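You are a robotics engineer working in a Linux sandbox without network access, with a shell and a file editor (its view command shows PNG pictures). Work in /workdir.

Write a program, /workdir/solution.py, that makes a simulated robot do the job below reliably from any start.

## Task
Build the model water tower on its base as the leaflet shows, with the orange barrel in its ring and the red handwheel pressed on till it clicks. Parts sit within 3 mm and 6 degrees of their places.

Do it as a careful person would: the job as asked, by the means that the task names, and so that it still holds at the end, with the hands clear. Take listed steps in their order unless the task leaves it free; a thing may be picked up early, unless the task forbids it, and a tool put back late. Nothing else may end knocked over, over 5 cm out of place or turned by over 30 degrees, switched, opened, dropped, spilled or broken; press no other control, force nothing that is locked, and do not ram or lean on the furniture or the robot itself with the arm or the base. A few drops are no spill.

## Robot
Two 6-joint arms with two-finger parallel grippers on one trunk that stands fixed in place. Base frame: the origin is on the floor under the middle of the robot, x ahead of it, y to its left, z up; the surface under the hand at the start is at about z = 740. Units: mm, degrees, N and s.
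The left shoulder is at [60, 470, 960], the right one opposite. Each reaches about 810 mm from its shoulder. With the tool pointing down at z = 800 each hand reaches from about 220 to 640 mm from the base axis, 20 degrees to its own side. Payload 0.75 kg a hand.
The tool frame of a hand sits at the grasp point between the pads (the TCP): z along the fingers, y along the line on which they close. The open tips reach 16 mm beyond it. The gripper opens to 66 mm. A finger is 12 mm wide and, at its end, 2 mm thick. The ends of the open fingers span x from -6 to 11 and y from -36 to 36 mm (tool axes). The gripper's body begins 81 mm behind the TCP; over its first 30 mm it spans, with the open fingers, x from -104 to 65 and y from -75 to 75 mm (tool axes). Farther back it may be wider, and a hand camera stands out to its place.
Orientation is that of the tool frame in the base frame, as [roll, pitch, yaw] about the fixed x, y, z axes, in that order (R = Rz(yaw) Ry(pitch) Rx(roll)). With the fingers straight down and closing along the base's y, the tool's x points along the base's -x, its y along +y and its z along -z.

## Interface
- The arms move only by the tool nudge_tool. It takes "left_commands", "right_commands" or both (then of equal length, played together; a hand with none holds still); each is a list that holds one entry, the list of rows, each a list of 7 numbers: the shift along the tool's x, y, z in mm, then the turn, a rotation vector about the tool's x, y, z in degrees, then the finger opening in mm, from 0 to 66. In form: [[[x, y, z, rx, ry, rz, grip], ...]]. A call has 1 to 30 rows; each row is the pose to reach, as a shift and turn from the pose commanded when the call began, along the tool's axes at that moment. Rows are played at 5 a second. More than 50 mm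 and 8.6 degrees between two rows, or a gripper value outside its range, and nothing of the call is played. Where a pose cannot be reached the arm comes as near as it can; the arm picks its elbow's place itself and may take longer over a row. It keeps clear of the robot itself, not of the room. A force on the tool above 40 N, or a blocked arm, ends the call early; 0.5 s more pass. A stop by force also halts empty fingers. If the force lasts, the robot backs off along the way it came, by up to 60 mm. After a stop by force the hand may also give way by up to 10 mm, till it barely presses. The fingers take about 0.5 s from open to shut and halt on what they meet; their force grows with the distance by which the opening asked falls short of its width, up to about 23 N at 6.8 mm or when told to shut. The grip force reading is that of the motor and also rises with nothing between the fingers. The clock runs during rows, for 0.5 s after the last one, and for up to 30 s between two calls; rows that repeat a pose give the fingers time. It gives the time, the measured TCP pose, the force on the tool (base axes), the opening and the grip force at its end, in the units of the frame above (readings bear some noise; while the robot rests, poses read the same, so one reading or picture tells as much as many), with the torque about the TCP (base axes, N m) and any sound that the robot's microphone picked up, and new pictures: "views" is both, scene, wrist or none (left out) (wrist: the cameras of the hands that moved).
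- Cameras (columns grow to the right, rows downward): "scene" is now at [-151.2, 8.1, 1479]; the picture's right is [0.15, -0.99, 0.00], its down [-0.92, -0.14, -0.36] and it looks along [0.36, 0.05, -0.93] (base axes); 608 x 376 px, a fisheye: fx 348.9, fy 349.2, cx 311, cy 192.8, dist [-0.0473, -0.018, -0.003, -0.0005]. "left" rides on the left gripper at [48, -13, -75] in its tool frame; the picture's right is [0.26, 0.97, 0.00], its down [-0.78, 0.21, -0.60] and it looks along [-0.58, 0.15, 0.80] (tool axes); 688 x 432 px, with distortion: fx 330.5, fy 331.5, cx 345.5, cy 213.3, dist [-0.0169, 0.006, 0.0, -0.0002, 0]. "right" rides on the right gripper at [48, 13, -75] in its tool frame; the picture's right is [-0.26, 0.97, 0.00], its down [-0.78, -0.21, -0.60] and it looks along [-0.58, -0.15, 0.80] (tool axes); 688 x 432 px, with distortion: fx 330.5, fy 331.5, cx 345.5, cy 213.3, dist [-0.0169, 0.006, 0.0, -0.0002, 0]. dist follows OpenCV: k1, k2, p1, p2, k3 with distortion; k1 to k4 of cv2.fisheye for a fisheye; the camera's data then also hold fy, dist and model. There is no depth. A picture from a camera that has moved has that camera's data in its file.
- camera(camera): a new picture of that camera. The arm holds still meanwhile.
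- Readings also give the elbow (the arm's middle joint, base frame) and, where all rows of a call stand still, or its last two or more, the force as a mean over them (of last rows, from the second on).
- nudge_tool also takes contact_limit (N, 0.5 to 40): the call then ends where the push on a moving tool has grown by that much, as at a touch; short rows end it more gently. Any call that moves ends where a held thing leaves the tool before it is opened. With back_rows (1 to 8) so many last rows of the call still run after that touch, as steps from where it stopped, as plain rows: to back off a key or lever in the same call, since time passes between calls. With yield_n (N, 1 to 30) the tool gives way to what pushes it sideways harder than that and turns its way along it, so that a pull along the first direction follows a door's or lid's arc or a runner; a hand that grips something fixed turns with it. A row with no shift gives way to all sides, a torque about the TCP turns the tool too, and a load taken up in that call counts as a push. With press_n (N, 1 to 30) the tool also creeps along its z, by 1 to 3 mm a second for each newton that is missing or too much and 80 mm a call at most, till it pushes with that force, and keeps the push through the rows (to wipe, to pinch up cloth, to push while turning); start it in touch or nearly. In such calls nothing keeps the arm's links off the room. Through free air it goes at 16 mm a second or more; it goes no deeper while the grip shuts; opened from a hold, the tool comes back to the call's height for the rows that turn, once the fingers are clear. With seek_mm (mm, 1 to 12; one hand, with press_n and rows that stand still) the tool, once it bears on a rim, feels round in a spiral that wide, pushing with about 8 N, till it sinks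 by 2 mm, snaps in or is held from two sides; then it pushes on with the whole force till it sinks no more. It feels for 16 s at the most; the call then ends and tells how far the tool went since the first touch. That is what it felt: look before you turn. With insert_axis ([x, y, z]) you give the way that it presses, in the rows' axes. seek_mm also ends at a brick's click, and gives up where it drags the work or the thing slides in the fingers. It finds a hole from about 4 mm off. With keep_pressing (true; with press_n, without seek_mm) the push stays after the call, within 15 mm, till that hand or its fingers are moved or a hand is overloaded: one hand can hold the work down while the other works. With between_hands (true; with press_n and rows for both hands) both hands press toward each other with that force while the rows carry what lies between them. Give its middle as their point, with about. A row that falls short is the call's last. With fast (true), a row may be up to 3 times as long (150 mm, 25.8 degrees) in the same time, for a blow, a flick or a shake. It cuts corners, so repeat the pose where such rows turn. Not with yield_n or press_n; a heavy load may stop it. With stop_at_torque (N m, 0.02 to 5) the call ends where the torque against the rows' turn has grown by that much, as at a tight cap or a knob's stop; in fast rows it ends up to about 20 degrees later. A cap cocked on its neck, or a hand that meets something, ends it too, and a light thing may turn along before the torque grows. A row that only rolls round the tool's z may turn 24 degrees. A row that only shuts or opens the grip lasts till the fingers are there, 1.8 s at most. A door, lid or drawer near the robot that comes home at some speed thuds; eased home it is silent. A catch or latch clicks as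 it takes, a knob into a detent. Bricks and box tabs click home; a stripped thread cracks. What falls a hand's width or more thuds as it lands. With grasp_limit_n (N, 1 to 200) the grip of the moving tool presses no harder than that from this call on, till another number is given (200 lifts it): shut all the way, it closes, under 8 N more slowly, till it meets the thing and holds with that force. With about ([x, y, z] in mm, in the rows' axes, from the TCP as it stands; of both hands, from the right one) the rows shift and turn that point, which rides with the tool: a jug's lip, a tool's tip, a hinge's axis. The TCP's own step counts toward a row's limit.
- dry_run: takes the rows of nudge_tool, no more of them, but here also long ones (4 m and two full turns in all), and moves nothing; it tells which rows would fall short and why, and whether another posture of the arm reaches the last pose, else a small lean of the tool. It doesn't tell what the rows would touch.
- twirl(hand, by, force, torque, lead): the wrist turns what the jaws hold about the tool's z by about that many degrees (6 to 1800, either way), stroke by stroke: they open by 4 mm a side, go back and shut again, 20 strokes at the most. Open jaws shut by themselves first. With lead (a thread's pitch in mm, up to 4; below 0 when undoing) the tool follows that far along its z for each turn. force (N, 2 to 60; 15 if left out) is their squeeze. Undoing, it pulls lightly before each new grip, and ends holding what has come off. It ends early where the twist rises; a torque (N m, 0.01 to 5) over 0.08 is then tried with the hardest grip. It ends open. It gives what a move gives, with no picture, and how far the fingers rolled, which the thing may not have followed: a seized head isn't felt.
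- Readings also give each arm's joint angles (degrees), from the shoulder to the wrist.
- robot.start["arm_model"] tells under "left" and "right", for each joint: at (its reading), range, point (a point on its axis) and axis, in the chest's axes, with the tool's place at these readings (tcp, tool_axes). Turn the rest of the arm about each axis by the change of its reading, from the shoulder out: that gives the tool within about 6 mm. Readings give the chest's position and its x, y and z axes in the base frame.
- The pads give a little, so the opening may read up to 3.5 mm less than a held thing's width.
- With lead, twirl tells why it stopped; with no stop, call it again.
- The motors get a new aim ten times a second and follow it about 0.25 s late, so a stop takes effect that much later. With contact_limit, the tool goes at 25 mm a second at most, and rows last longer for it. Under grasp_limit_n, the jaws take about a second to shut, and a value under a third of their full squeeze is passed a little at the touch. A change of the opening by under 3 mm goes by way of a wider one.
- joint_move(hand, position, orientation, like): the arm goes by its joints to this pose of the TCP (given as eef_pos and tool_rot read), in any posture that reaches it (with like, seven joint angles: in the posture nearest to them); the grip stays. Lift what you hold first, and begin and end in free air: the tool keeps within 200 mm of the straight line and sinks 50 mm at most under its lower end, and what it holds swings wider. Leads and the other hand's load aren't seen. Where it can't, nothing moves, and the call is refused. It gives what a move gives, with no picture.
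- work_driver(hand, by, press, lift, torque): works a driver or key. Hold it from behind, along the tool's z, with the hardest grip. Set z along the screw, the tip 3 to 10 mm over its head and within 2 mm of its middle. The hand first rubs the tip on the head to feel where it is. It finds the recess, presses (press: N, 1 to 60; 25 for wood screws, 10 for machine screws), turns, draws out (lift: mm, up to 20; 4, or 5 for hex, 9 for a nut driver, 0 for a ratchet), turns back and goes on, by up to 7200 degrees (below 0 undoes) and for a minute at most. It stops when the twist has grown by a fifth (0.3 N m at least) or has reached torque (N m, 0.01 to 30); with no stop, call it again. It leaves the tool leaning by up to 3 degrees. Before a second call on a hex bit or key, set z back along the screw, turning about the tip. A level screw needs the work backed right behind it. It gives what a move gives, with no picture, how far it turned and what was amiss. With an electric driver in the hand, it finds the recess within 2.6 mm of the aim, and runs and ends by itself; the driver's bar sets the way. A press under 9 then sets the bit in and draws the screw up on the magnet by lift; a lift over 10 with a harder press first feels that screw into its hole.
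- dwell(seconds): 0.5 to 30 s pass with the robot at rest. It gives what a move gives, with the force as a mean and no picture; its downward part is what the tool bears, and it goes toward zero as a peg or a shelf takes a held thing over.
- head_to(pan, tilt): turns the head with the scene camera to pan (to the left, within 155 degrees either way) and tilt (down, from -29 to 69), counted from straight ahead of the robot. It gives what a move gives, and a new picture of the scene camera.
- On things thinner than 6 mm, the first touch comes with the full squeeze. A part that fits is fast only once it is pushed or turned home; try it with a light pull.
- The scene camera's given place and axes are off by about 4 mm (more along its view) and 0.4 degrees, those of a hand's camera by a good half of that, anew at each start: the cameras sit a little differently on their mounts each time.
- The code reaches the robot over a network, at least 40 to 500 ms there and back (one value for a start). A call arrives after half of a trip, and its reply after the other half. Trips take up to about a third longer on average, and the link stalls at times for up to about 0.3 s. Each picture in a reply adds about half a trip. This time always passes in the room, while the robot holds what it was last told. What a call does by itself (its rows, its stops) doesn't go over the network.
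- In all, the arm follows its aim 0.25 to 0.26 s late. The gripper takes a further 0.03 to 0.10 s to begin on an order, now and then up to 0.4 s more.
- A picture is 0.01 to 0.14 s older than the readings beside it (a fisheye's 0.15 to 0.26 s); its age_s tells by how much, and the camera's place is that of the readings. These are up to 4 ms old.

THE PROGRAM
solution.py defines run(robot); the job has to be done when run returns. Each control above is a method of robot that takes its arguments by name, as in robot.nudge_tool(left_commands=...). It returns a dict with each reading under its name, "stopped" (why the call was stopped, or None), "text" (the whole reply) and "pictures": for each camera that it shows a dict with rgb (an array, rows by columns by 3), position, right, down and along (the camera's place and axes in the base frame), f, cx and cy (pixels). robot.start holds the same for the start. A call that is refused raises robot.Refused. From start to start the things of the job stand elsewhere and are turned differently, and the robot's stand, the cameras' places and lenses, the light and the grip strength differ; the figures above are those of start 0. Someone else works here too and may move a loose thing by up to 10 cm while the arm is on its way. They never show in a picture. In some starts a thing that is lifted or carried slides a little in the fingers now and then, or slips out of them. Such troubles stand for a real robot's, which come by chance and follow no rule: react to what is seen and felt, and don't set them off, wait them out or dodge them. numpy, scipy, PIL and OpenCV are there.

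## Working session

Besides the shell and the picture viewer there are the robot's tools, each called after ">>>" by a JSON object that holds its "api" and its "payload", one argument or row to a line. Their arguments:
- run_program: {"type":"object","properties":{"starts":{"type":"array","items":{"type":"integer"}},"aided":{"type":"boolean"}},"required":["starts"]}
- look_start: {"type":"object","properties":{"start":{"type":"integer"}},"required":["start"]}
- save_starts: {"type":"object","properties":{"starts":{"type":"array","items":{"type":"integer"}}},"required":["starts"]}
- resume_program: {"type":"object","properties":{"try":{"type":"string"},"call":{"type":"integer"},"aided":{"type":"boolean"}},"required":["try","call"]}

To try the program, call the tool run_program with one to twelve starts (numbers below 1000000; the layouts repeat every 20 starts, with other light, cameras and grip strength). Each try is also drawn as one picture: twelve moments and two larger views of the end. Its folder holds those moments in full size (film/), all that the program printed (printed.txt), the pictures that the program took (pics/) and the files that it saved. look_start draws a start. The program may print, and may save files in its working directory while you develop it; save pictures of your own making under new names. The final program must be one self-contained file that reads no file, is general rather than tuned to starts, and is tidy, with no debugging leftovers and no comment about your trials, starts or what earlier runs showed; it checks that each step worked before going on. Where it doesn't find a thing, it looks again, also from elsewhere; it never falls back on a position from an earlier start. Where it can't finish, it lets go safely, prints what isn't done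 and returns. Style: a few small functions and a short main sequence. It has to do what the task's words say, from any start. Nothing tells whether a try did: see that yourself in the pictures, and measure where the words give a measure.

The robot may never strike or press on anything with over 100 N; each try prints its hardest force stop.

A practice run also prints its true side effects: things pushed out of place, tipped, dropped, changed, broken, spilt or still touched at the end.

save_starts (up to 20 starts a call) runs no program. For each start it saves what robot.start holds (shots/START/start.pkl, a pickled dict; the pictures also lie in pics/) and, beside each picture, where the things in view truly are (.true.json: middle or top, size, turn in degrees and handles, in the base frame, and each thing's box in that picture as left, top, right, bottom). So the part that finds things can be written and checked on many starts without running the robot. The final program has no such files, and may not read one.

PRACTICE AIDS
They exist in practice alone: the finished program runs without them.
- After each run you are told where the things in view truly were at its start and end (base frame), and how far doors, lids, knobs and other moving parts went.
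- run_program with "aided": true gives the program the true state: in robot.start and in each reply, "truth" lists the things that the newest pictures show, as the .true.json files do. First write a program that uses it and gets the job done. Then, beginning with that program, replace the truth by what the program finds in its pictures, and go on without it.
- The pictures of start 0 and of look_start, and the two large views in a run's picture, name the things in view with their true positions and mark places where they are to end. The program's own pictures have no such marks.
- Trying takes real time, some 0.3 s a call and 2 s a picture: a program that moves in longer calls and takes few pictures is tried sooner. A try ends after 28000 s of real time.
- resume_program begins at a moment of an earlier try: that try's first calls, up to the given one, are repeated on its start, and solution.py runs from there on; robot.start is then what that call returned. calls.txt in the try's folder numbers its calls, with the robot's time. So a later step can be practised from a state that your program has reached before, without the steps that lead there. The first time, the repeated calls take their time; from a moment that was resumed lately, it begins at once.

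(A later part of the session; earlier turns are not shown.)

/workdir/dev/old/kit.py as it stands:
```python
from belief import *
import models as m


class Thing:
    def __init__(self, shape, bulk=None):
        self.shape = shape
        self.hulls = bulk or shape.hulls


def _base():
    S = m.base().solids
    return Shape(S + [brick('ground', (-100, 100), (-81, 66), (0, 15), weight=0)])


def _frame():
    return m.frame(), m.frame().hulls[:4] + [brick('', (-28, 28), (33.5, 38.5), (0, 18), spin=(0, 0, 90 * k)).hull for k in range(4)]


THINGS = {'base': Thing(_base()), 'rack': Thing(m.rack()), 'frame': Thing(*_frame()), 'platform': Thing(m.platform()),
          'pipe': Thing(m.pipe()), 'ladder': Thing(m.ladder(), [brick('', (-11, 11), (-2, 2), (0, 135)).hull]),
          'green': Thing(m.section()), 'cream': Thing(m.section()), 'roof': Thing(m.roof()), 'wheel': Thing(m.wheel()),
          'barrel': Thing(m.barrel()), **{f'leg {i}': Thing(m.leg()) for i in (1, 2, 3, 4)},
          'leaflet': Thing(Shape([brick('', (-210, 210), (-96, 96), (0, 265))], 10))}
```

```bash
cd /workdir/dev; cat find.py plan.py
```

```text
from cell import *


# ---------------------------------------------------------------- finding loose things

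TILE = 30
DEV = {}  # DEV
NOWHERE = pose((0, 0, -1000))
Sighting = namedtuple('Sighting', 'score guess spread seen information')


def forget(cell, name):
    cell.put(name, None, NOWHERE, np.ones(6))


def is_missing(cell, name):
    return cell.where(name)[2, 3] < 0


def whole_shape(cell, name):
    """The shape of a thing with all that it carries."""
    if len(cell.family(name)) == 1:
        return THINGS[name].shape
    return Shape([copy(solid).move(cell.belief.between(name, member))
                  for member in cell.family(name) for solid in THINGS[member].shape.solids], 3)


def middle_of(shape, T):
    return apply(T, shape.patches).mean(-2)


def rough_spread(name, T, shift):
    """The covariance of a pose that is known only roughly; the thing rests on the table or on something flat."""
    thing = THINGS[name]
    level = inv(T) @ pose(middle_of(thing.shape, T))
    spread = scatter([shift, shift, thing.lean + 1, thing.lean, thing.lean, min(10, 500 / thing.shape.radius)], level)
    keep = np.diag([1, 1, 1, 1, 1, 0.01 if thing.round else 1])
    return keep @ spread @ keep + 0.01 * np.eye(6)


def tile_places(view, eye, places):
    """Those of the places that lie about a tile apart in a picture."""
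    pixels = view.project(apply(inv(eye), places))
    places, tiles = places[view.inside(pixels)], pixels[view.inside(pixels)] / (2 * TILE - 4)
    order = np.argsort(norm(tiles % 1 - 0.5, axis=1))
    return places[order][np.unique(tiles[order].astype(int), axis=0, return_index=True)[1]]


def resting_poses(thing, rests):
    """The poses in which a thing can lie with its middle over the origin."""
    poses = np.vstack([every(spins(24)[:24 // thing.turns if tilt(rest) % 180 < 1 else 24], rest) for rest in rests])
    return shifted(poses, middle_of(thing.shape, poses) * [-1, -1, 0])


def matches(view, eye, shape, T):
    """The best shifts along the table of a shape at T, within a tile of the picture: (score, pose)."""
    seen = inv(eye) @ T
    patches = np.flatnonzero((shape.facing @ seen[:3, :3].T * unit(apply(seen, shape.patches))).sum(1) < -0.25)
    paint = view.paint_score(shape, thinned(patches, 60), seen, (TILE, TILE))
    index = facing_edges(shape, seen) if paint.max() > 0.25 else []
    if len(index) < 12:
        return []
    score = paint * view.edge_score(*outline(view, shape, thinned(index, 120), seen)[:2], (TILE, TILE))
    middle, *moves = view.project(apply(inv(eye), middle_of(shape, T) + np.eye(3, k=-1)))
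    back = np.linalg.pinv(np.array(moves) - middle)
    rows, columns = np.nonzero(score == cv2.dilate(score, np.ones((5, 5))))
    return [(score[y, x], shifted(T, [*(2 * np.array([x, y]) - TILE) @ back, 0]))
            for y, x in sorted(zip(rows, columns), key=lambda at: -score[at])[:2]]


def likely_poses(cell, view, name, shape, places, count):
    """The poses, clear of other things, in which a thing would look most like some part of a picture."""
    thing, eye = THINGS[name], cell.where(view.eye)
    heights = (0,) if thing.lean < 1 else (2, 15) if view.eye != 'scene eye' else (9,)
    trials = [match for place, height, T in product(tile_places(view, eye, places), heights, resting_poses(thing, thing.rests))
              for match in matches(view, eye, shape, shifted(raised(T, height), place))]
    screens, poses = [(hulls, T, -1) for hulls, T, _ in cell.screens(view.eye, cell.family(name))], []
    for _, T in sorted(trials, key=lambda match: -match[0])[:300]:
        middle = middle_of(shape, T)
        crowd = sum(norm(middle_of(shape, other) - middle) < max(shape.radius, 45) for other in poses)
        if len(poses) < count and crowd < 4 and len(around(middle, 40)) and unscreened(apply(inv(eye), [middle]), screens)[0]:
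            poses.append(T)
    return poses


def sightings(cell, view, name, places=BENCH, count=14, hints=()):
    """Where a picture seems to show a loose thing, the best first."""
    shape, eye = whole_shape(cell, name), cell.where(view.eye)
    screens, others, found = cell.screens(view.eye, cell.family(name)), cell.scene(cell.family(name)), []
    for guess in [*hints, *likely_poses(cell, view, name, shape, places, count)]:
        spread, J = rough_spread(name, guess, 4 + 0.06 * shape.radius), cell.belief.jacobian(view.eye, guess)
        T, information, edges, used = fit(view, shape, inv(eye) @ guess, spread + J @ cell.belief.cov @ J.T, screens)
        paint = view.paint_score(shape, visible_patches(view, shape, T, screens), T).item()
        apart = np.mean(clearance(others, apply(eye @ T, shape.patches)[:, None], 0) > -5)
        found.append(Sighting(edges * paint * apart * min(1, used / 40), guess, spread, T, information))
        DEV[found[-1].score] = edges, paint, apart, used  # DEV
    return sorted(found, key=lambda sighting: -sighting.score)


def adopt(cell, view, name, sighting):
    cell.put(name, None, sighting.guess, sighting.spread)
    cell.belief.update(view.eye, name, sighting.seen, sighting.information)


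def around(point, radius):
    return BENCH[norm((BENCH - point)[:, :2], axis=1) < radius]


def overview(cell):
    for hand in HANDS:
        cell.park(hand)
    return cell.view('scene', cell.call('head_to', pan=0, tilt=48)['pictures']['scene'])


def close_up(cell, points, without=(), hands=HANDS, **options):
    """A picture of the points by the hand that gets the best view of them, if any does."""
    scene, hiding = cell.scene(HANDS), cell.scene([*without, *HANDS])
    choices = [(*viewpoint(cell, hand, points, scene, hiding=hiding, **options), hand) for hand in hands]
    _, q, hand = min(choices, key=lambda choice: choice[0])
    if q is not None:
        cell.make_room(hand, q[None])
        cell.travel(hand, q)
        cell.set_grip(hand, OPEN)
        return cell.picture(hand)


def views_of(cell, name, count, hands=HANDS, elevation=55):
    """Close-ups of a thing from different sides."""
    shape, sights = THINGS[name].shape, []
    for _ in range(count):
        view = close_up(cell, apply(cell.where(name), thinned(shape.points, 16)), cell.family(name), hands,
                        distance=150 + 0.7 * shape.radius, elevation=elevation, unlike=sights)
        if view:
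            sights.append(cell.where(view.eye)[:3, :3] @ GAZE)
            yield view


def confirm(cell, name, guess):
    """Whether a thing is seen near a guessed pose, and at the same spot from another side."""
    shape, spotted = THINGS[name].shape, False
    cell.put(name, None, guess, rough_spread(name, guess, 8))
    for view in views_of(cell, name, 3):
        if spotted:
            if cell.measure(view, name, True):
                return True
            continue
        best = sightings(cell, view, name, around(middle_of(shape, guess), 50), 4, [guess])[0]
        if best.score < 0.17:
            return False
        adopt(cell, view, name, best)
        spotted = True
    return False


def guesses_for(cell, name):
    """Poses in which a thing may be: as it was, as the head's camera sees it, as the hands see it all over the table."""
    last, unseen = cell.where(name), BENCH[::37]
    if not is_missing(cell, name):
        yield last
    forget(cell, name)
    view = overview(cell)
    yield from [cell.where(view.eye) @ s.seen for s in sightings(cell, view, name) if s.score > 0.1][:8]
    while len(unseen) > 60:
        forget(cell, name)
        nearest = unseen[norm(unseen - last[:3, 3], axis=1).argmin()]
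        place = unseen[norm(unseen - nearest, axis=1) < 170].mean(0)
        view = close_up(cell, thinned(around(place, 60), 12), distance=340, elevation=70)
        unseen = unseen[(norm(unseen - place, axis=1) > 70) & (norm(unseen - nearest, axis=1) > 40)]
        if view:
            unseen = unseen[~in_sight(cell.where(view.eye), unseen, []) | (norm(unseen - place, axis=1) > 230)]
            yield from [cell.where(view.eye) @ s.seen for s in sightings(cell, view, name, around(place, 260)) if s.score > 0.2][:3]


def find(cell, name):
    shape, tried = THINGS[name].shape, []
    for guess in guesses_for(cell, name):
        middle = middle_of(shape, guess)
        if all(norm(middle - other) > 15 + 0.3 * shape.radius for other in tried[-4:]):
            tried.append(middle)
            if confirm(cell, name, guess):
                return
    forget(cell, name)
    raise Trouble(f'the {name} is nowhere to be seen')
from find import *


# ---------------------------------------------------------------- where things go, and by which grip

class Seat:
    """A part's place in the frame of the tower's base, or in the room if nothing holds it.

    On the way down the part passes gates: (height above the place, what holds the gate, more things to go by).
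    A catch may hold it up so far above its place. Where nothing leads it in, it enters tipped."""

    def __init__(self, holder, place, *gates, rise=30, catch=0, tipped=False):
        self.holder, self.place, self.gates = holder, pose(place) if np.ndim(place) == 1 else place, gates
        self.rise, self.catch, self.tipped = max([rise] + [gate[0] + 20 for gate in gates]), catch, tipped

    def on(self, holder):
        return inv(SEATS[holder].place) @ self.place if holder in SEATS else self.place

    def where(self, cell, holder=None):
        return cell.where(holder or self.holder) @ self.on(holder or self.holder)


SEATS = {**{leg: Seat('base', np.add(corner, (0, 0, 15.2)), (16.1, 'base')) for leg, corner in zip(LEGS, CORNERS)},
         'frame': Seat('base', (0, 0, 68.2), (61.5, 'base', *LEGS)),
         'platform': Seat('frame', (0, 0, 119.1), (10.6, 'frame', *LEGS)),
         'ladder': Seat('base', np.add(SLOT, (0, 0, 15.2)), (108.9, 'platform'), (10, 'base')),
         'pipe': Seat('base', (0, 0, 15.2), (118.9, 'platform'), (14.1, 'base')),
         'green': Seat('platform', (0, 0, 124.1), (10, 'platform'), rise=48),
         'cream': Seat('green', (0, 0, 160.1), (7, 'green', 'platform')),
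         'roof': Seat('cream', (0, 0, 196.1), (7, 'cream', 'green')),
         'wheel': Seat('base', np.add(VALVE, (0, 0, 30.5)), (8.8, 'base'), catch=3),
         'barrel': Seat('base', np.add(RING, (0, 0, 15.2)), (5.5, 'base'), tipped=True)}
BACK = 50
TAKING, LEAVING = 16, 8
RELAY = 3
Move = namedtuple('Move', 'hand grip seat rise symmetry')


def opening_for(width, slack):
    return min(OPEN, round(width + slack))


def grip_costs(cell, name, T, rise, scene, slack):
    """How awkward it is to grip a thing at T and to lift it, by hand, symmetry and grip."""
    thing = THINGS[name]
    tools = every(T, thing.symmetries, [grip.tool for grip in thing.grips])
    openings, extra = np.tile([(opening_for(grip.width, slack), grip.cost / 2) for grip in thing.grips],
                              (len(thing.symmetries), 1)).T
    costs, down = np.full((2, len(tools)), np.inf), np.flatnonzero(tools[:, 2, 2] < 0.05)
    tools, openings, extra = tools[down], openings[down], extra[down]
    stations = np.array([tools, tools @ pose((0, 0, -BACK / 2)), tools @ pose((0, 0, -BACK)), raised(tools, rise)])
    for side, hand in enumerate(HANDS):
        q = inverse(hand, stations)
        cost, gap = strain(q).max(0) + 2 * (1 + tools[:, 2, 2]) + extra, np.zeros(len(tools))
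        for opening in set(openings[np.isfinite(cost)]):
            usable = np.isfinite(cost) & (openings == opening)
            gap[usable] = cell.room_for(hand, q[:, usable], scene, opening, False).min(0)
        costs[side, down] = np.where(gap > 0, cost + 2 / (1 + abs(gap) / 2), np.inf)
    return costs.reshape(2, len(thing.symmetries), -1)


def map_bare_table(cell, view):
    """Notes how far each place on the table is from anything but the table and the tower's base."""
    points = apply(inv(cell.where(view.eye)), BENCH)
    x, y = np.clip(view.project(points), 0, view.size - 1).astype(int).T
    hue, brightness = (view.colours[y, x] - view.white)[:, :2], (view.colours[y, x] - view.white)[:, 2]
    under = ~unscreened(points, [(THINGS['base'].hulls, cell.belief.between(view.eye, 'base'), 9)])
    bare = (norm(hue - (0.01, -0.03), axis=1) < 0.12) & (-0.8 < brightness) & (brightness < 0.3) | under
    grid = cv2.medianBlur(bare.reshape(len(BENCH_X), -1).astype(np.uint8), 5)
    cell.bare = GRID * cv2.distanceTransform(np.pad(grid, 1), cv2.DIST_L2, 3)[1:-1, 1:-1]


def fits_on_table(cell, name, T, scene, margin):
    points = apply(T, np.vstack([THINGS[name].shape.patches[::3], THINGS[name].shape.corners[::3]]))
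    x, y = np.clip(((points - BENCH[0])[:, :2] / GRID).round(), 0, np.subtract(cell.bare.shape, 1)).astype(int).T
    return cell.bare[x, y].min() > margin and clearance(scene, points, 0, floor=0) > margin


def stops_for(cell, name, scene):
    """Free places, the nearest to both arms, at which a thing can be put down and gripped anew."""
    thing, stops = THINGS[name], []
    poses = resting_poses(thing, [thing.rests[-1 if thing.shape.corners[:, 2].max() > 100 else 0]])[::2]
    spots = BENCH[((BENCH - BENCH[0]) % (7 * GRID) == 0).all(1)]
    for spot in sorted(spots, key=lambda spot: max(norm(spot - shoulder) for shoulder in SHOULDER.values())):
        if len(stops) < 12 * len(poses) + 20:
            stops += [Seat(None, T) for T in shifted(poses, spot) if fits_on_table(cell, name, T, scene, 14)]
    return stops


def plan_move(cell, name, seat, daring):
    """The next move of a thing toward its seat: straight there, or to a stop on the table. Daring varies the choice."""
    thing, scene = THINGS[name], cell.scene([name, *HANDS])
    rise = seat.rise if norm((cell.where(name) - seat.where(cell))[:2, 3]) < 10 else 30
    here = grip_costs(cell, name, cell.where(name), rise, scene, TAKING)
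    seats, costs = [seat], [grip_costs(cell, name, seat.where(cell), seat.rise, scene, LEAVING)]
    here, costs[0] = (cost + daring * cell.dice.random(cost.shape) for cost in (here, costs[0]))
    if (here.min(1) + costs[0].min(1)).min() > RELAY + 3 + 2 * daring and name != 'base':
        seats += stops_for(cell, name, scene)
        costs += [grip_costs(cell, name, stop.place, stop.rise, scene, TAKING) for stop in seats[1:]]
    table = np.min(costs, 2)
    onward = np.r_[0, np.full(len(seats) - 1, np.inf)][:, None, None]
    for _ in range(3):
        onward[1:, 0, 0] = (table[1:] + (table + onward).min(0)).min((1, 2)) + RELAY + 4 * (name in RACK_PLACES)
    total = here.min(1) + table + onward
    if not np.isfinite(total.min()):
        raise Trouble(f'there is no way to grip the {name}')
    stop, side, index = np.unravel_index(total.argmin(), total.shape)
    first, second = (thing.symmetries[cost[side, :, index].argmin()] for cost in (here, costs[stop]))
    grip = thing.grips[index]
    return Move(HANDS[side], grip._replace(tool=second @ grip.tool), seats[stop], rise, first @ inv(second))


def building_cost(cell, base, taking, limit):
    """How awkward it would be to build on a base at that pose; the count ends at the limit."""
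    tower = [(THINGS['base'].hulls, base)] + [(THINGS[name].hulls, base @ seat.place) for name, seat in SEATS.items()]
    around, total = [(THINGS[name].hulls, cell.where(name)) for name in ('rack', 'leaflet')], 0
    for name in ('wheel', 'ladder', 'barrel', *LEGS, 'pipe', 'platform', 'frame'):
        scene = around + tower[:list(SEATS).index(name) + 1]
        there = grip_costs(cell, name, base @ SEATS[name].place, SEATS[name].rise, scene, LEAVING).min(1)
        relayed = np.inf if name in RACK_PLACES else taking[name].min() + there.min() + RELAY
        total += max(0, min((taking[name] + there).min(), relayed) - 1)
        if total >= limit:
            break
    return total


def best_base_pose(cell):
    """Where the base should stand for the arms to reach every seat; as near as may be to where it is."""
    start, scene = cell.where('base'), cell.scene(['base', *HANDS])
    taking = {name: grip_costs(cell, name, cell.where(name), 30, cell.scene(['base', *HANDS, *list(SEATS)[:i + 1]]), TAKING).min(1)
              for i, name in enumerate(SEATS)}
    holding = grip_costs(cell, 'base', start, 30, scene, TAKING).min(1)
    best = building_cost(cell, start, taking, np.inf), None
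    shifts = [(0, 0), (-42, 0), (42, 0), *product([-22, -85, -125, -160], (0, 18, 36, -18, -36))]
    moves = [(3 + norm(shift) / 50 + abs(angle) / 40 + 5 * (norm(shift) > 45 or abs(angle) > 27), shift, angle)
             for shift, angle in product(shifts, (0, 13, -13, 26, -26, 55, -55, 85, -85))]
    for cost, shift, angle in sorted(moves):
        T = shifted(start @ turn(2, angle), (*shift, 0))
        if cost < best[0] and fits_on_table(cell, 'base', T, scene, 5) \
                and np.isfinite((holding + grip_costs(cell, 'base', T, 30, scene, LEAVING).min(1)).min()):
            best = min(best, (cost + building_cost(cell, T, taking, best[0] - cost), T), key=lambda b: b[0])
    return best[1]
```

```bash
cd /workdir/dev; cat act.py main1.py dbg.py
```

```text
from plan import *


# ---------------------------------------------------------------- picking up and putting down

IN_HAND = np.array([1.0, 0.4, 1.0, 1.2, 2.5, 1.2])
PINCH = pose((FINGER_MIDDLE, 0, 10))
NUDGED = np.array([0.7, 0.7, 0.05, 0.03, 0.03, 0.5])


def look(cell, hand, *names):
    view = cell.picture(hand)
    return {name: cell.measure(view, name) for name in names}


def tool_for(cell, name, T):
    """The tool's pose that puts the held thing at T."""
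    return T @ inv(cell.belief.value[name])


def loosen_hold(cell, name, factor):
    cell.belief.loosen(name, scatter(factor * IN_HAND, inv(cell.belief.value[name]) @ PINCH))


def pick(cell, hand, name, grip, rise):
    """Looks at a thing on the way to it, grips it and lifts it."""
    def tool(back):
        return cell.where(name) @ grip.tool @ pose((0, 0, -back))

    opening = opening_for(grip.width, TAKING)
    cell.make_room(hand, cell.posture_for(hand, np.array([tool(BACK), tool(0), raised(tool(0), rise)])))
    cell.travel(hand, cell.posture_for(hand, tool(BACK)))
    cell.set_grip(hand, OPEN)
    cell.belief.loosen(name, rough_spread(name, cell.where(name), 6) / 16)
    for back, strict in ((32, True), (15, False), (0, False)):
        if not cell.measure(cell.picture(hand), name, strict) and strict:
            raise Lost(name)
        if cell.room_for(hand, cell.posture_for(hand, tool(0)), cell.scene([name, *HANDS]), opening) < -2:
            raise Lost(name)
        cell.set_grip(hand, opening)
        cell.slide(hand, tool(back), 8)
    cell.settle(hand, tool(0), (tool(0) @ PINCH)[:3, 3], 1.2, 3)
    held = moved(twist(inv(cell.where(hand)) @ tool(0)) * [1, 0, 1, 0, 1, 0]) @ inv(grip.tool)
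    cell.set_grip(hand, 0)
    if not -3.8 < cell.width[hand] - grip.width < 3:
        raise Lost(name)
    cell.gripped[hand] = cell.width[hand]
    cell.put(name, hand, held, np.zeros(6))
    loosen_hold(cell, name, 1)
    cell.slide(hand, raised(cell.where(hand), rise), 6, False)
    look(cell, hand, name)


def let_go(cell, hand):
    """Opens the fingers a little and draws them back."""
    for name in cell.held(hand):
        cell.put(name, None, cell.where(name), rough_spread(name, cell.where(name), 3))
    cell.relax(hand)
    if cell.grip[hand] == 0:
        cell.set_grip(hand, opening_for(cell.width[hand] + 2, LEAVING))
    cell.slide(hand, cell.where(hand) @ pose((0, 0, -BACK)), 8, False)


def see_held(cell, hand, name, marks=()):
    """Measures the held thing, which may have slid in the fingers, and the marks that it is to meet."""
    views = [cell.picture(eye) for eye in [OTHER[hand]] * bool(marks) + [hand]]
    if marks and not any([cell.measure(view, mark) for view in views for mark in marks]):
        raise Lost('base')
    for factor in (0.7, 3):
        loosen_hold(cell, name, factor)
        seen = [cell.measure(view, name) for view in views]
        if True in seen and (False not in seen or factor > 1):
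            return
    raise Trouble(f'the {name} is not seen in the hand')


def sink(cell, hand, name, target, bottom):
    """Lowers the held thing to that height over its target; where it sticks, pushes harder and wiggles it."""
    def height():
        return cell.where(name)[2, 3] - target[2, 3]

    sticks, lowest = 0, height()
    while height() > bottom and sticks < 4:
        goal = max(bottom - 2, lowest - (7 if sticks else 16)) - 3 * sticks
        cell.slide(hand, tool_for(cell, name, raised(target, goal)), 0.7 if sticks else 3, False, sticks and 2.5 + 0.5 * sticks)
        sticks = sticks + 1 if height() > lowest - 4 or height() > goal + 4 + 3 * sticks else 0
        lowest = min(lowest, height())
    return height() <= bottom


def tipped(seat, target, outward):
    """A pose near the target that leans away from the tower, shifted so far outward."""
    away = turn(2, np.degrees(np.arctan2(seat.place[1, 3], seat.place[0, 3])))
    return target @ away @ pose((outward, 0, 0), (0, 9, 0)) @ inv(away)


def pass_gate(cell, hand, name, seat, gate, bottom):
    """Lines the part up over one gate, watched by both hands, and lowers it through."""
    level, *marks = gate
    for _ in range(4):
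        for height, within in ((level + 6, 1.2), (level + 3.5, 0.7)):
            see_held(cell, hand, name, marks)
            target = seat.where(cell, marks[0])
            entry = tipped(seat, target, -2) if seat.tipped else target
            cell.settle(hand, tool_for(cell, name, raised(entry, height)), raised(target, level)[:3, 3], within)
        for outward in (-2, 2.5) if seat.tipped else ():
            cell.slide(hand, tool_for(cell, name, raised(tipped(seat, target, outward), level - 3)), 1, False)
        if sink(cell, hand, name, target, max(bottom, level - 6)) and sink(cell, hand, name, target, bottom):
            return
        cell.relax(hand)
        cell.slide(hand, tool_for(cell, name, raised(target, level + 8)), 4, False)
        cell.belief.loosen('base', NUDGED)
    raise Trouble(f'the {name} does not go in')


def watch(cell, hand, name, seat, level):
    """Brings the other hand to where it will see the part meet a gate."""
    watcher, target, thing = OTHER[hand], seat.where(cell), THINGS[name]
    tools = tool_for(cell, name, np.array([raised(target, height) for height in (level + 5, 0, seat.rise)]))
    arms = [arm_scene(hand, q, cell.width[hand]) for q in cell.posture_for(hand, np.r_[tools, tools[1:2] @ pose((0, 0, -BACK))])]
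    things, part = cell.scene(HANDS), [(thing.hulls, raised(target, height)) for height in (0, seat.rise)]
    foot = apply(raised(target, level + 5), thinned(thing.shape.points[thing.shape.points[:, 2] < 12], 12))
    ahead = unit((foot.mean(0) - (tools[0] @ MOUNT[hand])[:3, 3]) * [1, 1, 0])
    unlike = [side * 0.87 * ahead - (0, 0, 0.5) for side in (1, -1)]
    _, q = viewpoint(cell, watcher, foot, things + part + sum(arms, []), 150, 30, unlike, things + arms[0])
    cell.travel(watcher, park_posture(watcher) if q is None or cell.route(watcher, q) is None else q)
    cell.set_grip(watcher, OPEN)


def carry(cell, hand, name, seat):
    postures = cell.posture_for(hand, tool_for(cell, name, np.array([raised(seat.where(cell), z) for z in (seat.rise, 0)])))
    cell.make_room(hand, postures)
    cell.travel(hand, postures[0])


def put_down(cell, hand, name, seat):
    carry(cell, hand, name, seat)
    see_held(cell, hand, name)
    cell.settle(hand, tool_for(cell, name, raised(seat.place, 24)), seat.place[:3, 3], 1.0)
    if not sink(cell, hand, name, seat.place, 3):
        raise Trouble(f'the {name} does not come down')
    cell.slide(hand, tool_for(cell, name, raised(seat.place, -2)), 2, False)
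    let_go(cell, hand)


def insert(cell, hand, name, seat):
    carry(cell, hand, name, seat)
    cell.belief.loosen('base', NUDGED)
    cell.clicked &= name != 'wheel'
    for gate, bottom in zip(seat.gates, [level + 9 for level, *_ in seat.gates[1:]] + [2 + seat.catch]):
        watch(cell, hand, name, seat, gate[0])
        pass_gate(cell, hand, name, seat, gate, bottom)
    cell.slide(hand, tool_for(cell, name, raised(seat.where(cell), -3)), 2, False)
    cell.put(name, seat.holder, seat.on(seat.holder), np.ones(6))
    let_go(cell, hand)
    cell.belief.loosen('base', 2 * NUDGED)
    look(cell, OTHER[hand], 'base')


def transfer(cell, name, seat, daring):
    """Makes one move of a thing toward its seat; if that fails in the hand, the thing is put back."""
    move = plan_move(cell, name, seat, daring)
    cell.belief.turn_frame(name, move.symmetry)
    origin = Seat(None, cell.where(name), rise=move.rise)
    try:
        pick(cell, move.hand, name, move.grip, move.rise)
        (insert if move.seat.gates else put_down)(cell, move.hand, name, move.seat)
    except Trouble:
        with suppress(Trouble):
            if cell.held(move.hand):
                put_down(cell, move.hand, name, origin)
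        if cell.grip[move.hand] == 0:
            let_go(cell, move.hand)
        raise


# ---------------------------------------------------------------- the job

def is_seated(cell, name):
    """Whether a part is seen at its seat from two sides; if so, it counts as part of the tower from here on."""
    seat, thing, seen = SEATS[name], THINGS[name], []
    if norm(middle_of(thing.shape, seat.where(cell)) - middle_of(thing.shape, cell.where(name))) > 8:
        return False
    cell.put(name, seat.holder, cell.belief.between(seat.holder, name), [2, 2, 3, 1.5, 1.5, 0.1 if thing.round else 2.5])
    for view in views_of(cell, name, 2, elevation=40):
        cell.belief.loosen('base', NUDGED)
        seen += [cell.measure(view, other) for other in dict.fromkeys(['base', seat.holder, name])][-1:]
    if not any(seen):
        raise Lost(name)
    errors = twist(inv(seat.where(cell)) @ cell.where(name) @ thing.symmetries)
    errors[:, 5] *= not thing.round
    error = errors[norm(errors, axis=1).argmin()]
    if max(norm(error[:2]), abs(error[2]), norm(error[3:]) / 2) > 2.6 + seat.catch:
        return False
    cell.put(name, seat.holder, seat.on(seat.holder) @ moved(error * [0.7, 0.7, 0.3, 0.5, 0.5, 0.7]), [0.4, 0.4, 0.3, 0.7, 0.7, 0.7])
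    return True


def install(cell, name):
    missing, failures = [name] if is_missing(cell, name) else [], 0
    for _ in range(12):
        try:
            while missing:
                find(cell, missing.pop())
            if is_seated(cell, name):
                return
            transfer(cell, name, SEATS[name], failures / 2)
        except Trouble as trouble:
            print(f'{trouble}; trying again')
            missing = list(dict.fromkeys([name, cell.root(name), getattr(trouble, 'name', name)]))
            failures += 1
    raise Trouble(f'the {name} could not be fitted')


def press_wheel(cell):
    """Pushes the handwheel down with shut fingertips, harder and harder, until it has clicked."""
    for depth in (6, 12, 20, 30):
        if cell.clicked:
            return
        move = plan_move(cell, 'wheel', SEATS['wheel'], 0)
        hand, tool = move.hand, cell.where('wheel') @ move.symmetry @ move.grip.tool
        cell.make_room(hand, cell.posture_for(hand, np.array([raised(tool, 40), tool])))
        cell.travel(hand, cell.posture_for(hand, raised(tool, 40)))
        look(cell, hand, 'base', 'wheel')
        cell.set_grip(hand, 0)
        tips = (tool @ pose((FINGER_MIDDLE, 0, 16)))[:3, 3]
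        tool = shifted(tool, apply(cell.where('wheel'), [(0, 0, 10)])[0] - tips)
        cell.settle(hand, raised(tool, 8), tips, 1)
        cell.slide(hand, raised(tool, -depth), 1.5, False)
        cell.slide(hand, raised(tool, 40), 8, False)
        cell.set_grip(hand, OPEN)
    if not cell.clicked:
        raise Trouble('the wheel does not click')


def survey(cell):
    """Finds everything, and learns the errors of both arms from looks at the base."""
    for hand in HANDS:
        cell.measure_mount(cell.view(hand, cell.robot.start['pictures'][hand]), hand)
        cell.restart(hand)
    for name in THINGS:
        forget(cell, name)
    for name, place in RACK_PLACES.items():
        cell.put(name, 'rack', place, [1, 1, 0.1, 2, 2, 2])
    view = overview(cell)
    for name in ('leaflet', 'rack', 'base'):
        for sighting in sightings(cell, view, name)[:1]:
            adopt(cell, view, name, sighting)
    find(cell, 'base')
    for hand in HANDS:
        for view in views_of(cell, 'base', 3, [hand]):
            cell.measure(view, 'base')
    find(cell, 'rack')
    for name in ('platform', 'frame', 'green', 'roof', 'cream', 'barrel', 'wheel'):
        with suppress(Trouble):
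            find(cell, name)
    map_bare_table(cell, overview(cell))


def position_base(cell):
    """Draws the base to where every seat can be reached."""
    for failures in range(4):
        goal = best_base_pose(cell)
        if goal is None:
            return
        with suppress(Trouble):
            transfer(cell, 'base', Seat(None, goal), failures / 2)
        find(cell, 'base')
        if norm(twist(inv(goal) @ cell.where('base'))) < 8:
            return
import sys
sys.path.insert(0,'/workdir/dev')
import act,dbg
from act import *
def run(robot,only=None,move=True):
    dbg.install(act,['find','confirm','pick','let_go','sink','pass_gate','watch','carry','put_down','press_wheel','insert','transfer','install','position_base'])
    cell=Cell(dbg.Counting(robot));ck=dbg.load(cell);done=ck['done'] if ck else []
    try:
        if not ck: act.survey(cell);dbg.save(cell,'survey',done=done)
        if move and 'base' not in done: act.position_base(cell);done.append('base');dbg.save(cell,'base',done=done)
        for name in only or SEATS:
            if name in done: continue
            act.install(cell,name);done.append(name);name=='wheel' and act.press_wheel(cell);cell.call('dwell',seconds=.5);dbg.save(cell,name,done=done)
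        for h in HANDS: cell.park(h)
    except Trouble as e: print('GAVE UP:',e)
    print('done',len(done),'cpu',round(dbg.time.process_time()))
"""Development harness: logs, overlay pictures, checkpoints. install(module) patches the module's classes."""
import os,sys,pickle,time,json,glob,traceback
import numpy as np,cv2
from numpy.linalg import inv,norm
np.set_printoptions(precision=1,suppress=True,linewidth=220)
cv2.setNumThreads(1)
S=dict(n=0,depth=0,cell=None,calls=0,truth={},M=None,last=None)
LOG=None
def log(*a):
    global LOG
    if LOG is None: LOG=open('log.txt','w')
    c=S.get('reply');print(f"{c['time_s'] if c else 0:6.1f} #{S['calls']}",' '*S['depth'],*a,file=LOG,flush=True)
def short(x):
    if isinstance(x,(str,int)): return str(x)
    if isinstance(x,float): return f'{x:.1f}'
    if isinstance(x,(list,tuple)) and len(x)<5: return '['+' '.join(map(short,x))+']'
    return '' if x is not None else 'None'
def trace(M,name,owner=None):
    f=getattr(owner or M,name,None)
    if f is None: return
    def g(*a,**k):
        log(name,*[short(x) for x in a if short(x)]);S['depth']+=1
        try:
            r=f(*a,**k)
            if short(r) not in('','None'): log('->',short(r))
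            return r
        except Exception as e:
            if S['last'] is not e: log('!!',type(e).__name__,e)
            S['last']=e;raise
        finally: S['depth']-=1
    for o in [owner] if owner else mods():
        if hasattr(o,name): setattr(o,name,g)
class Counting:
    def __init__(s,r): s.r=r;s.start=r.start;s.Refused=r.Refused
    def __getattr__(s,k):
        f=getattr(s.r,k)
        def g(**kw):
            if S['calls']>1400: raise SystemError('call cap')
            S['calls']+=1;r=f(**kw)
            if 'left_eef_pos' in r: S['reply']=r
            if k=='camera' and not S.get('keys'): S['keys']=1;log('KEYS',list(r))
            if r.get('pictures'): S['pics']=r['pictures']
            if 'truth' in r: S['truth_now']=r['truth']
            if 'sound' in r or any(w in r.get('text','') for w in('click','thud','crack','heard')): log('SOUND',r.get('sound'),[l for l in r['text'].splitlines() if any(w in l for w in('click','thud','crack','heard'))])
            return r
        return g
def mods(): return [sys.modules[m] for m in('cell','find','plan','act') if m in sys.modules]
def install(M,traced=()):
    if S['M']: return
    S['M']=M;C=M.Cell;pic,meas,slide,take=C.view,C.measure,C.slide,C.take
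    os.makedirs('ov',exist_ok=True)
    def take2(s,r): S['cell']=s;take(s,r)
    def picture(s,cam,p):
        v=pic(s,cam,p);S['n']=S['calls'];v.tag=f"{S['calls']:03d}_{cam}";v.ov=[]
        pickle.dump(dict(belief=s.belief,known=s.known,width=s.width,white=v.white,pic=dict(p,rgb=cv2.imencode('.png',v.rgb)[1])),open(f'ov/{v.tag}.pkl','wb'));return v
    fitf=M.Cell.measure.__globals__['fit']
    def fit2(*a,**k): r=fitf(*a,**k);S['fit']=r;return r
    M.Cell.measure.__globals__['fit']=fit2
    def measure(s,v,name,*a,**k):
        prior=s.belief.between(v.eye,name);sd=np.sqrt(np.diag(s.belief.doubt(v.eye,name)[0]));t=time.process_time();r=meas(s,v,name,*a,**k);T,info,m,n=S['fit'][:4]
        d=M.twist(inv(prior)@T)
        log(f"see {getattr(v,'tag','')} {name} {r} m{m:.2f} n{n} d{d} sd{sd} {S.pop('note','')}")
        if hasattr(v,'ov'):
            v.ov.append((name,prior,T,r));pickle.dump(v.ov,open(f'ov/{v.tag}.fit','wb'))
        return r
    def slide2(s,hand,T,*a,**k):
        T0=s.where(hand);slide(s,hand,T,*a,**k);T1=s.where(hand)
        log(f"slide {hand} by {T[:3,3]-T0[:3,3]} miss {T1[:3,3]-T[:3,3]} {M.twist(T1@inv(T))[3:]} F{np.array(S['reply'][hand+'_contact_force'])} w{s.width[hand]}")
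    play=C.play;J=open('joints.pkl','wb')
    def play2(s,hand,commands,**k):
        c0,q0=s.command[hand].copy(),s.belief.joints[hand].copy()
        try: play(s,hand,commands,**k)
        finally:
            pickle.dump(dict(n=S['calls'],hand=hand,c0=c0,q0=q0,cs=np.array(commands),q=s.belief.joints[hand],W=np.r_[S['reply'][hand+'_contact_force'],S['reply'].get(hand+'_torque',[0,0,0])],held=s.held(hand),side=s.side[hand].copy(),trim=s.trim[hand].copy(),stack=[f.name for f in traceback.extract_stack() if f.name not in('g',)][-5:]),J);J.flush()
    C.play=play2;sg=C.set_grip
    def set_grip(s,hand,o):
        if o!=s.grip[hand]: sg(s,hand,o);log('grip',hand,o,'->',s.width[hand])
    C.set_grip=set_grip
    C.take,C.view,C.measure,C.slide=take2,picture,measure,slide2
    sight=M.sightings
    def sightings(cell,v,name,*a,**k):
        t=time.process_time();r=sight(cell,v,name,*a,**k);eye=cell.where(v.eye);D=sys.modules['find'].DEV
        log(f"sight {v.tag} {name}",*[f"{x.score:.2f}{np.round(D.get(x.score,[0])[:3],2).tolist()}@{(eye@x.seen)[:3,3].round().astype(int).tolist()}" for x in r[:3]],f'{time.process_time()-t:.1f}s')
        if r: v.ov.append((name,inv(eye)@r[0].guess,r[0].seen,r[0].score>.17));pickle.dump(v.ov,open(f'ov/{v.tag}.fit','wb'))
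        return r
    planf=M.plan_move
    def plan_move(cell,name,seat,*a):
        t=time.process_time();m=planf(cell,name,seat,*a);T=m.seat.where(cell)
        log(f"plan {name} {m.hand} lean {180-M.tilt(m.grip.tool):.0f} w{m.grip.width} from {cell.where(name)[:3,3]} {M.heading(cell.where(name)):.0f} tilt {M.tilt(cell.where(name)):.0f} to {'seat' if m.seat is seat else 'STOP'} {T[:3,3]} {M.heading(T):.0f} {time.process_time()-t:.1f}s");return m
    seated=M.is_seated
    def is_seated(cell,name):
        put,E=cell.put,[]
        def spy(*a): E.append(M.twist(inv(M.SEATS[name].where(cell))@cell.where(name)));put(*a)
        cell.put=spy
        try: r=seated(cell,name)
        finally: del cell.put
        e=E[-1] if r else M.twist(inv(M.SEATS[name].where(cell))@cell.where(name))
        if norm(e[:3])<30: log('seated',name,r,e)
        return r
    for o in mods():
        for k,f in dict(sightings=sightings,plan_move=plan_move,is_seated=is_seated).items():
            if hasattr(o,k): setattr(o,k,f)
    for n in('travel','relax','restart'): trace(M,n,C)
    for n in traced: trace(M,n)
def save(cell,tag,**extra):
    st={k:v for k,v in cell.__dict__.items() if k not in('robot','reply')}
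    pickle.dump(dict(state=st,tag=tag,calls=S['calls'],t=S['reply']['time_s'],pos=S['reply']['left_eef_pos']+S['reply']['right_eef_pos'],**extra),open(f"ck_{S['calls']:03d}_{tag.replace(' ','')}.pkl",'wb'));log('CHECKPOINT',tag,S['calls'])
def load(cell):
    r=S['reply']=cell.robot.start
    if r['time_s']==0: return None
    pos=np.array(list(r['left_eef_pos'])+list(r['right_eef_pos']));best=None
    for f in sorted(glob.glob('/workdir/runs/*/ck_*.pkl'))[::-1]:
        d=pickle.load(open(f,'rb'));e=norm(np.array(d['pos'])-pos)+abs(d['t']-r['time_s'])*.05
        if best is None or e<best[0]-1e-6: best=(e,f,d)
    e,f,d=best;cell.__dict__.update(d['state']);cell.take(r);S['calls']=d['calls'];log('RESUMED',f,round(e,2));return d
def truth_check(cell,*names):
    from data10 import truth_poses
    M=S['M'];tp=truth_poses(S.get('truth_now',[]))
    for n in names:
        if n in tp: log('truth',n,tp[n][0][:3,3],round(M.heading(tp[n][0])),tp[n][1],'belief',cell.where(n)[:3,3],round(M.heading(cell.where(n))),round(M.tilt(cell.where(n)),1))
```

```bash
cd /workdir/dev; cat kit.py belief.py
```

```text
from belief import *


# ---------------------------------------------------------------- the kit

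UPRIGHT = (np.eye(4),)
LEANS = np.arange(-110, 111, 10)
FINGER_MIDDLE = 3.2
Grip = namedtuple('Grip', 'tool width cost')


class Thing:
    """A thing's shape, the turns that leave it unchanged, the ways it can rest on a table and be gripped."""

    def __init__(self, solids, turns=1, grips=(), rests=UPRIGHT, bulk=None, spacing=2.0, flip=(), lean=7):
        self.shape, self.lean = Shape(solids, spacing), lean
        self.hulls = [solid.hull for solid in bulk or solids]
        self.turns, self.round = turns, turns > 4
        self.symmetries = every(spins(turns), [np.eye(4), *flip])
        self.rests = [raised(T, -apply(T, self.shape.corners)[:, 2].min()) for T in rests]
        self.grips = [grip for group in grips for grip in group]


def grips(point, beyond, width, yaws=(0,), lean=110, cost=0):
    """Tool poses at which the fingertips reach so far beyond a point of a thing."""
    tools = every(pose(point), pointing(yaws, LEANS[abs(LEANS) <= lean]), pose((-FINGER_MIDDLE, 0, beyond - 16)))
    return [Grip(T, width, cost) for T in tools]


def cup(foot, top, outside, hole, chamfer=1.5):
    return [(outside, foot), (outside, top), *[(hole + chamfer, top)] * (chamfer > 0), (hole, top - chamfer), (hole, foot)]


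def rod(paint, radius, start, end, weight=1.0):
    way = np.subtract(end, start)
    spin = unit(np.cross([0, 0, 1], way)) * np.degrees(np.arccos(unit(way)[2]))
    return lathed(paint, [(radius, 0), (radius, norm(way))], start, spin, sides=8, weight=weight)


CORNERS = [(x, y, 0) for x in (-36, 36) for y in (-36, 36)]
SLOT, RING, VALVE = (0, -58.5, 0), (-74, -35, 0), (73.8, -30, 0)
LYING = (turn(1, 90),)
UPSIDE_DOWN = (turn(1, 180),)


def make_base():
    rim = np.array([np.add(centre, 30 * turn(2, 90 * i + a)[:2, 0]) for i, centre in
                    enumerate([(70, 35.5), (-70, 35.5), (-70, -51.5), (70, -51.5)]) for a in (0, 30, 60, 90)])
    return Thing([Solid('ground', np.array([np.c_[rim, np.full(len(rim), z)] for z in (0, 15)]), weight=0),
                  *(squared('stone', cup(15.2, 31.3, 10.37, 5.22), at) for at in CORNERS),
                  lathed('stone', cup(15.2, 29.3, 10.55, 5.22)),
                  squared('stone', cup(15.2, 25.2, 6.07, 2.46), SLOT, longer=(9, 0)),
                  lathed('stone', cup(15.2, 20.7, 14.7, 11.5, 0), RING),
                  squared('green', [(10.9, 15.2), (10.9, 30.5)], VALVE),
                  lathed('steel', [(2.86, 30.5), (2.86, 39.3)], VALVE, sides=12),
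                  rod('blue', 2.8, (10, 0, 18.7), (62, 0, 18.7))],
                 grips=[grips((0, 0, 25), 5, 21, np.arange(0, 360, 15), 50)], lean=0.4)


RACK_PLACES = {**{f'leg {i + 1}': pose((75, 53.2 * (i - 1.5), 8)) for i in range(4)},
               'pipe': pose((-0.2, 59.8, 8)), 'ladder': pose((-0.2, -40.5, 8), (0, 0, -90))}


def make_rack():
    at = [T[:3, 3] * [1, 1, 0] for T in RACK_PLACES.values()]
    return Thing([*(squared('wood', cup(8, 26.3, 10.64, 6.88, 0), xy) for xy in at[:4]),
                  lathed('wood', cup(8, 26.3, 12, 6.3, 0), at[4]),
                  squared('wood', cup(8, 26.3, 7.76, 4.06, 0), at[5], longer=(0, 9.1)),
                  brick('wood', (-110, 110), (-110, 110), (0, 8), weight=0.3)], lean=0.4)


def make_leg():
    return Thing([squared('rust', [(3.5, 0), (5, 1.5), (5, 50.7)]), squared('rust', [(7.8, 50.7), (7.8, 53)]),
                  squared('rust', [(5, 53), (5, 103.9)]), lathed('rust', [(2.95, 103.9), (2.95, 111.5), (1.1, 114.5)], sides=12)],
                 4, [grips((0, 0, 93), 10, 10), grips((0, 0, 93), 3.5, 10, cost=3)], UPRIGHT + (turn(1, 88),))


def make_pipe():
    return Thing([lathed('blue', [(3.45, 0), (4.95, 1.5), (4.95, 136), (3.45, 137.5)], sides=16)],
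                 12, [grips((0, 0, 130), 7, 10), grips((0, 0, 131), 2.5, 10, cost=3)], UPRIGHT + LYING,
                 flip=[pose((0, 0, 137.5), (0, 180, 0))])


def make_ladder():
    rails = [squared('yellow', [(0.5, 0), (1.45, 1), (1.45, 134.7), (0.5, 135.7)], (x, 0, 0), longer=(0, 0.63))
             for x in (-9.53, 9.53)]
    rungs = [rod('yellow', 1.05, (-8.1, 0, z), (8.1, 0, z), 0.5) for z in np.linspace(6, 129.7, 18)]
    holds = [grips((0, 0, 129), 7, 22, [90]), grips((0, 0, 129), 2, 22, [90], cost=3), grips((0, 0, 127), 7, 4, cost=8)]
    return Thing(rails + rungs, 2, holds, UPRIGHT + (turn(0, 90),),
                 [brick('yellow', (-11, 11), (-2, 2), (0, 135.7))], flip=[pose((0, 0, 135.7), (0, 180, 0))])


def make_frame():
    sleeves = [squared('steel', cup(0, 17.8, 8.22, 5.48, 1.2), at) for at in CORNERS]
    girder = [[brick('steel', (-27.8, 27.8), (34, 38), z, spin=(0, 0, 90 * side)) for side in range(4)]
              for z in ((0, 2.4), (15.4, 17.8), (0, 17.8))]
    return Thing(sleeves + girder[0] + girder[1], 4, [grips((0, 36, 11), 7, 4, [0, 180], 50)],
                 bulk=sleeves + girder[2], flip=[pose((0, 0, 17.8), (0, 180, 0))])


def make_platform():
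    body = [brick('deck', (-51.9, 51.9), (-51.9, 51.9), (0, 5)),
            lathed('steel', [(24.75, 5), (24.75, 13.5), (23.25, 15), (7, 15), (5.45, 13.4), (5.45, 5)], sides=32),
            squared('steel', cup(0, 5, 6.6, 3.7, 0), (0, -58.3, 0), longer=(8.7, 0))]
    holes = [lathed('dark', [(3.6, 5), (3.6, 5.01)], at, sides=12) for at in CORNERS]
    posts = [(-15, -50.3), (-50.3, -50.3), (-50.3, 50.3), (50.3, 50.3), (50.3, -50.3), (15, -50.3)]
    rails = [rod('steel', 0.8, (*a, 21), (*b, 21), 0.4) for a, b in zip(posts, posts[1:])]
    fences = [brick('steel', (a[0], b[0] + 0.5), (a[1], b[1] + 0.5), (5, 22)) for a, b in zip(posts, posts[1:])]
    return Thing(body + holes + rails, 1, [grips((0, 0, 12), 5, 49.5, np.arange(0, 360, 15), 50)], bulk=body + fences)


def make_section(paint):
    body = [lathed(paint, [(27.95, 0), (27.95, 36)], sides=32),
            lathed('steel', [(24.7, 36), (24.7, 41.5), (23.2, 43)], sides=32)]
    bands = [lathed('rust', [(27.8, z), (27.8, z + 2.9)], sides=32, weight=0.5) for z in (3.2, 27.4)]
    return Thing(body + bands, 24, [grips((0, 0, 24), 8, 56, lean=80)], UPRIGHT + LYING, body)


def make_roof():
    return Thing([lathed('brick', [(30, 0), (30, 9.8), (7, 24.3)], sides=32),
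                  lathed('brick', [(7, 24.3), (7, 37.5), (2.9, 40.6)], sides=16)], 24, [grips((0, 0, 32), 5, 14, lean=60)])


def make_wheel():
    return Thing([lathed('red', [(14, 4.1), (14, 12), (10.86, 12), (10.86, 8.8), (6.5, 8.8), (6.5, 9.8), (3.2, 9.8), (3.2, 0)])],
                 24, [grips((0, 0, 9), 5, 28, lean=70)], turn(1, [0, 22, 45, 180]), spacing=1.5)


def make_barrel():
    return Thing([lathed('orange', [(10.7, 0), (10.7, 31.8)])], 24, [grips((0, 0, 21), 6, 21.5)], UPRIGHT + LYING,
                 spacing=1.5, flip=[pose((0, 0, 31.8), (0, 180, 0))])


def make_leaflet():
    return Thing([tapered('paper', (0, -210, 210, -96, 96), (265, -210, 210, 36, 42))], spacing=8, lean=0.4)


LEGS = [f'leg {i}' for i in (1, 2, 3, 4)]
THINGS = {'base': make_base(), 'rack': make_rack(), 'leaflet': make_leaflet(), **dict.fromkeys(LEGS, make_leg()),
          'frame': make_frame(), 'platform': make_platform(), 'ladder': make_ladder(), 'pipe': make_pipe(),
          'green': make_section('green'), 'cream': make_section('cream'), 'roof': make_roof(),
          'wheel': make_wheel(), 'barrel': make_barrel()}
from arm import *


# ---------------------------------------------------------------- what is known, and how well

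JITTER = np.array([0.25, 0.25, 0.25, 0.08, 0.08, 0.05])


def adjoint(T):
    """Maps a small step of the frame T to the same motion of the frame in which T is given."""
    A = np.kron(np.eye(2), T[:3, :3])
    A[:3, 3:] = np.radians(np.cross(T[:3, 3], T[:3, :3].T).T)
    return A


def scatter(deviations, frame=np.eye(4)):
    """The covariance of a thing's pose from standard deviations along the axes of a frame on it."""
    A = adjoint(frame)
    return A @ np.diag(np.square(deviations)) @ A.T


class Belief:
    """A Kalman filter over a tree of poses, and over the errors of the arms' joint readings."""

    def __init__(self):
        self.parent, self.value, self.slot, self.joints = {}, {}, {}, {}
        self.cov = np.zeros((0, 0))
        for hand in HANDS:
            self.set(hand + ' joints', None, np.zeros(6), [0.9, 0.8, 0.8, 2.6, 2, 2.8])
            self.set(hand, None, np.eye(4), JITTER)
            self.set(hand + ' eye', hand, MOUNT[hand], [1.8, 1.8, 2.2, 0.2, 0.2, 0.2])

    def set(self, name, parent, value, spread):
        """Starts afresh with one entry; the spread is a covariance or six standard deviations."""
        if name not in self.slot:
            self.slot[name] = slice(len(self.cov), len(self.cov) + 6)
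            self.cov = np.pad(self.cov, (0, 6))
        self.parent[name], self.value[name] = parent, value
        self.cov[self.slot[name]] = self.cov[:, self.slot[name]] = 0
        self.loosen(name, spread)

    def loosen(self, name, spread):
        self.cov[self.slot[name], self.slot[name]] += spread if np.ndim(spread) == 2 else scatter(spread)

    def read(self, hand, joints):
        """Takes a new reading. What was learnt about the arm's error at its last posture fades."""
        travel = norm(joints - self.joints.get(hand, joints))
        self.joints[hand] = joints
        if travel > 0.02:
            keep = 0.9 * np.exp(-travel / 15)
            self.value[hand] = moved(keep * twist(self.value[hand]))
            self.cov[self.slot[hand]] *= keep
            self.cov[:, self.slot[hand]] *= keep
            self.loosen(hand, JITTER * np.sqrt(1 - keep ** 2))
            self.loosen(hand + ' joints', np.array([1, 1, 1, 2, 2, 2]) * 0.001 * np.sqrt(travel))

    def posture(self, hand):
        return self.joints[hand] + self.value[hand + ' joints']

    def where(self, name):
        if name in HANDS:
            return forward(name, self.posture(name)) @ self.value[name]
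        return np.eye(4) if name is None else self.where(self.parent[name]) @ self.value[name]

    def between(self, frame, name):
        return inv(self.where(frame)) @ self.where(name)

    def jacobian(self, name, frame):
        """How each entry moves the named thing, as a step of the given frame."""
        J, back = np.zeros((6, len(self.cov))), inv(frame)
        while name is not None:
            J[:, self.slot[name]] = adjoint(back @ self.where(name))
            if name in HANDS:
                frames = joint_frames(name, self.posture(name))
                J[:, self.slot[name + ' joints']] = np.transpose([adjoint(back @ F)[:, 3 + axis]
                                                                  for F, (axis, _) in zip(frames, LINKS)])
            name = self.parent[name]
        return J

    def doubt(self, frame, name):
        """The covariance of a thing's pose as seen from a frame, and its Jacobian."""
        at = self.where(name)
        J = self.jacobian(name, at) - self.jacobian(frame, at)
        return J @ self.cov @ J.T + np.diag([0.1, 0.1, 0.1, 0.06, 0.06, 0.06]) ** 2, J

    def update(self, frame, name, T, information):
        """Takes in a fit that began from the belief and ended at T."""
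        spread, J = self.doubt(frame, name)
        gain = self.cov @ J.T @ inv(spread)
        step = gain @ twist(inv(self.between(frame, name)) @ T)
        self.cov -= gain @ (spread - inv(inv(spread) + information)) @ gain.T
        self.cov = (self.cov + self.cov.T) / 2
        for key, value in self.value.items():
            part = step[self.slot[key]]
            self.value[key] = value + part if value.ndim == 1 else value @ moved(part)

    def turn_frame(self, name, symmetry):
        """Describes a thing by another of its like frames."""
        A, slot = adjoint(inv(symmetry)), self.slot[name]
        self.value[name] = self.value[name] @ symmetry
        self.cov[slot] = A @ self.cov[slot]
        self.cov[:, slot] = self.cov[:, slot] @ A.T
```

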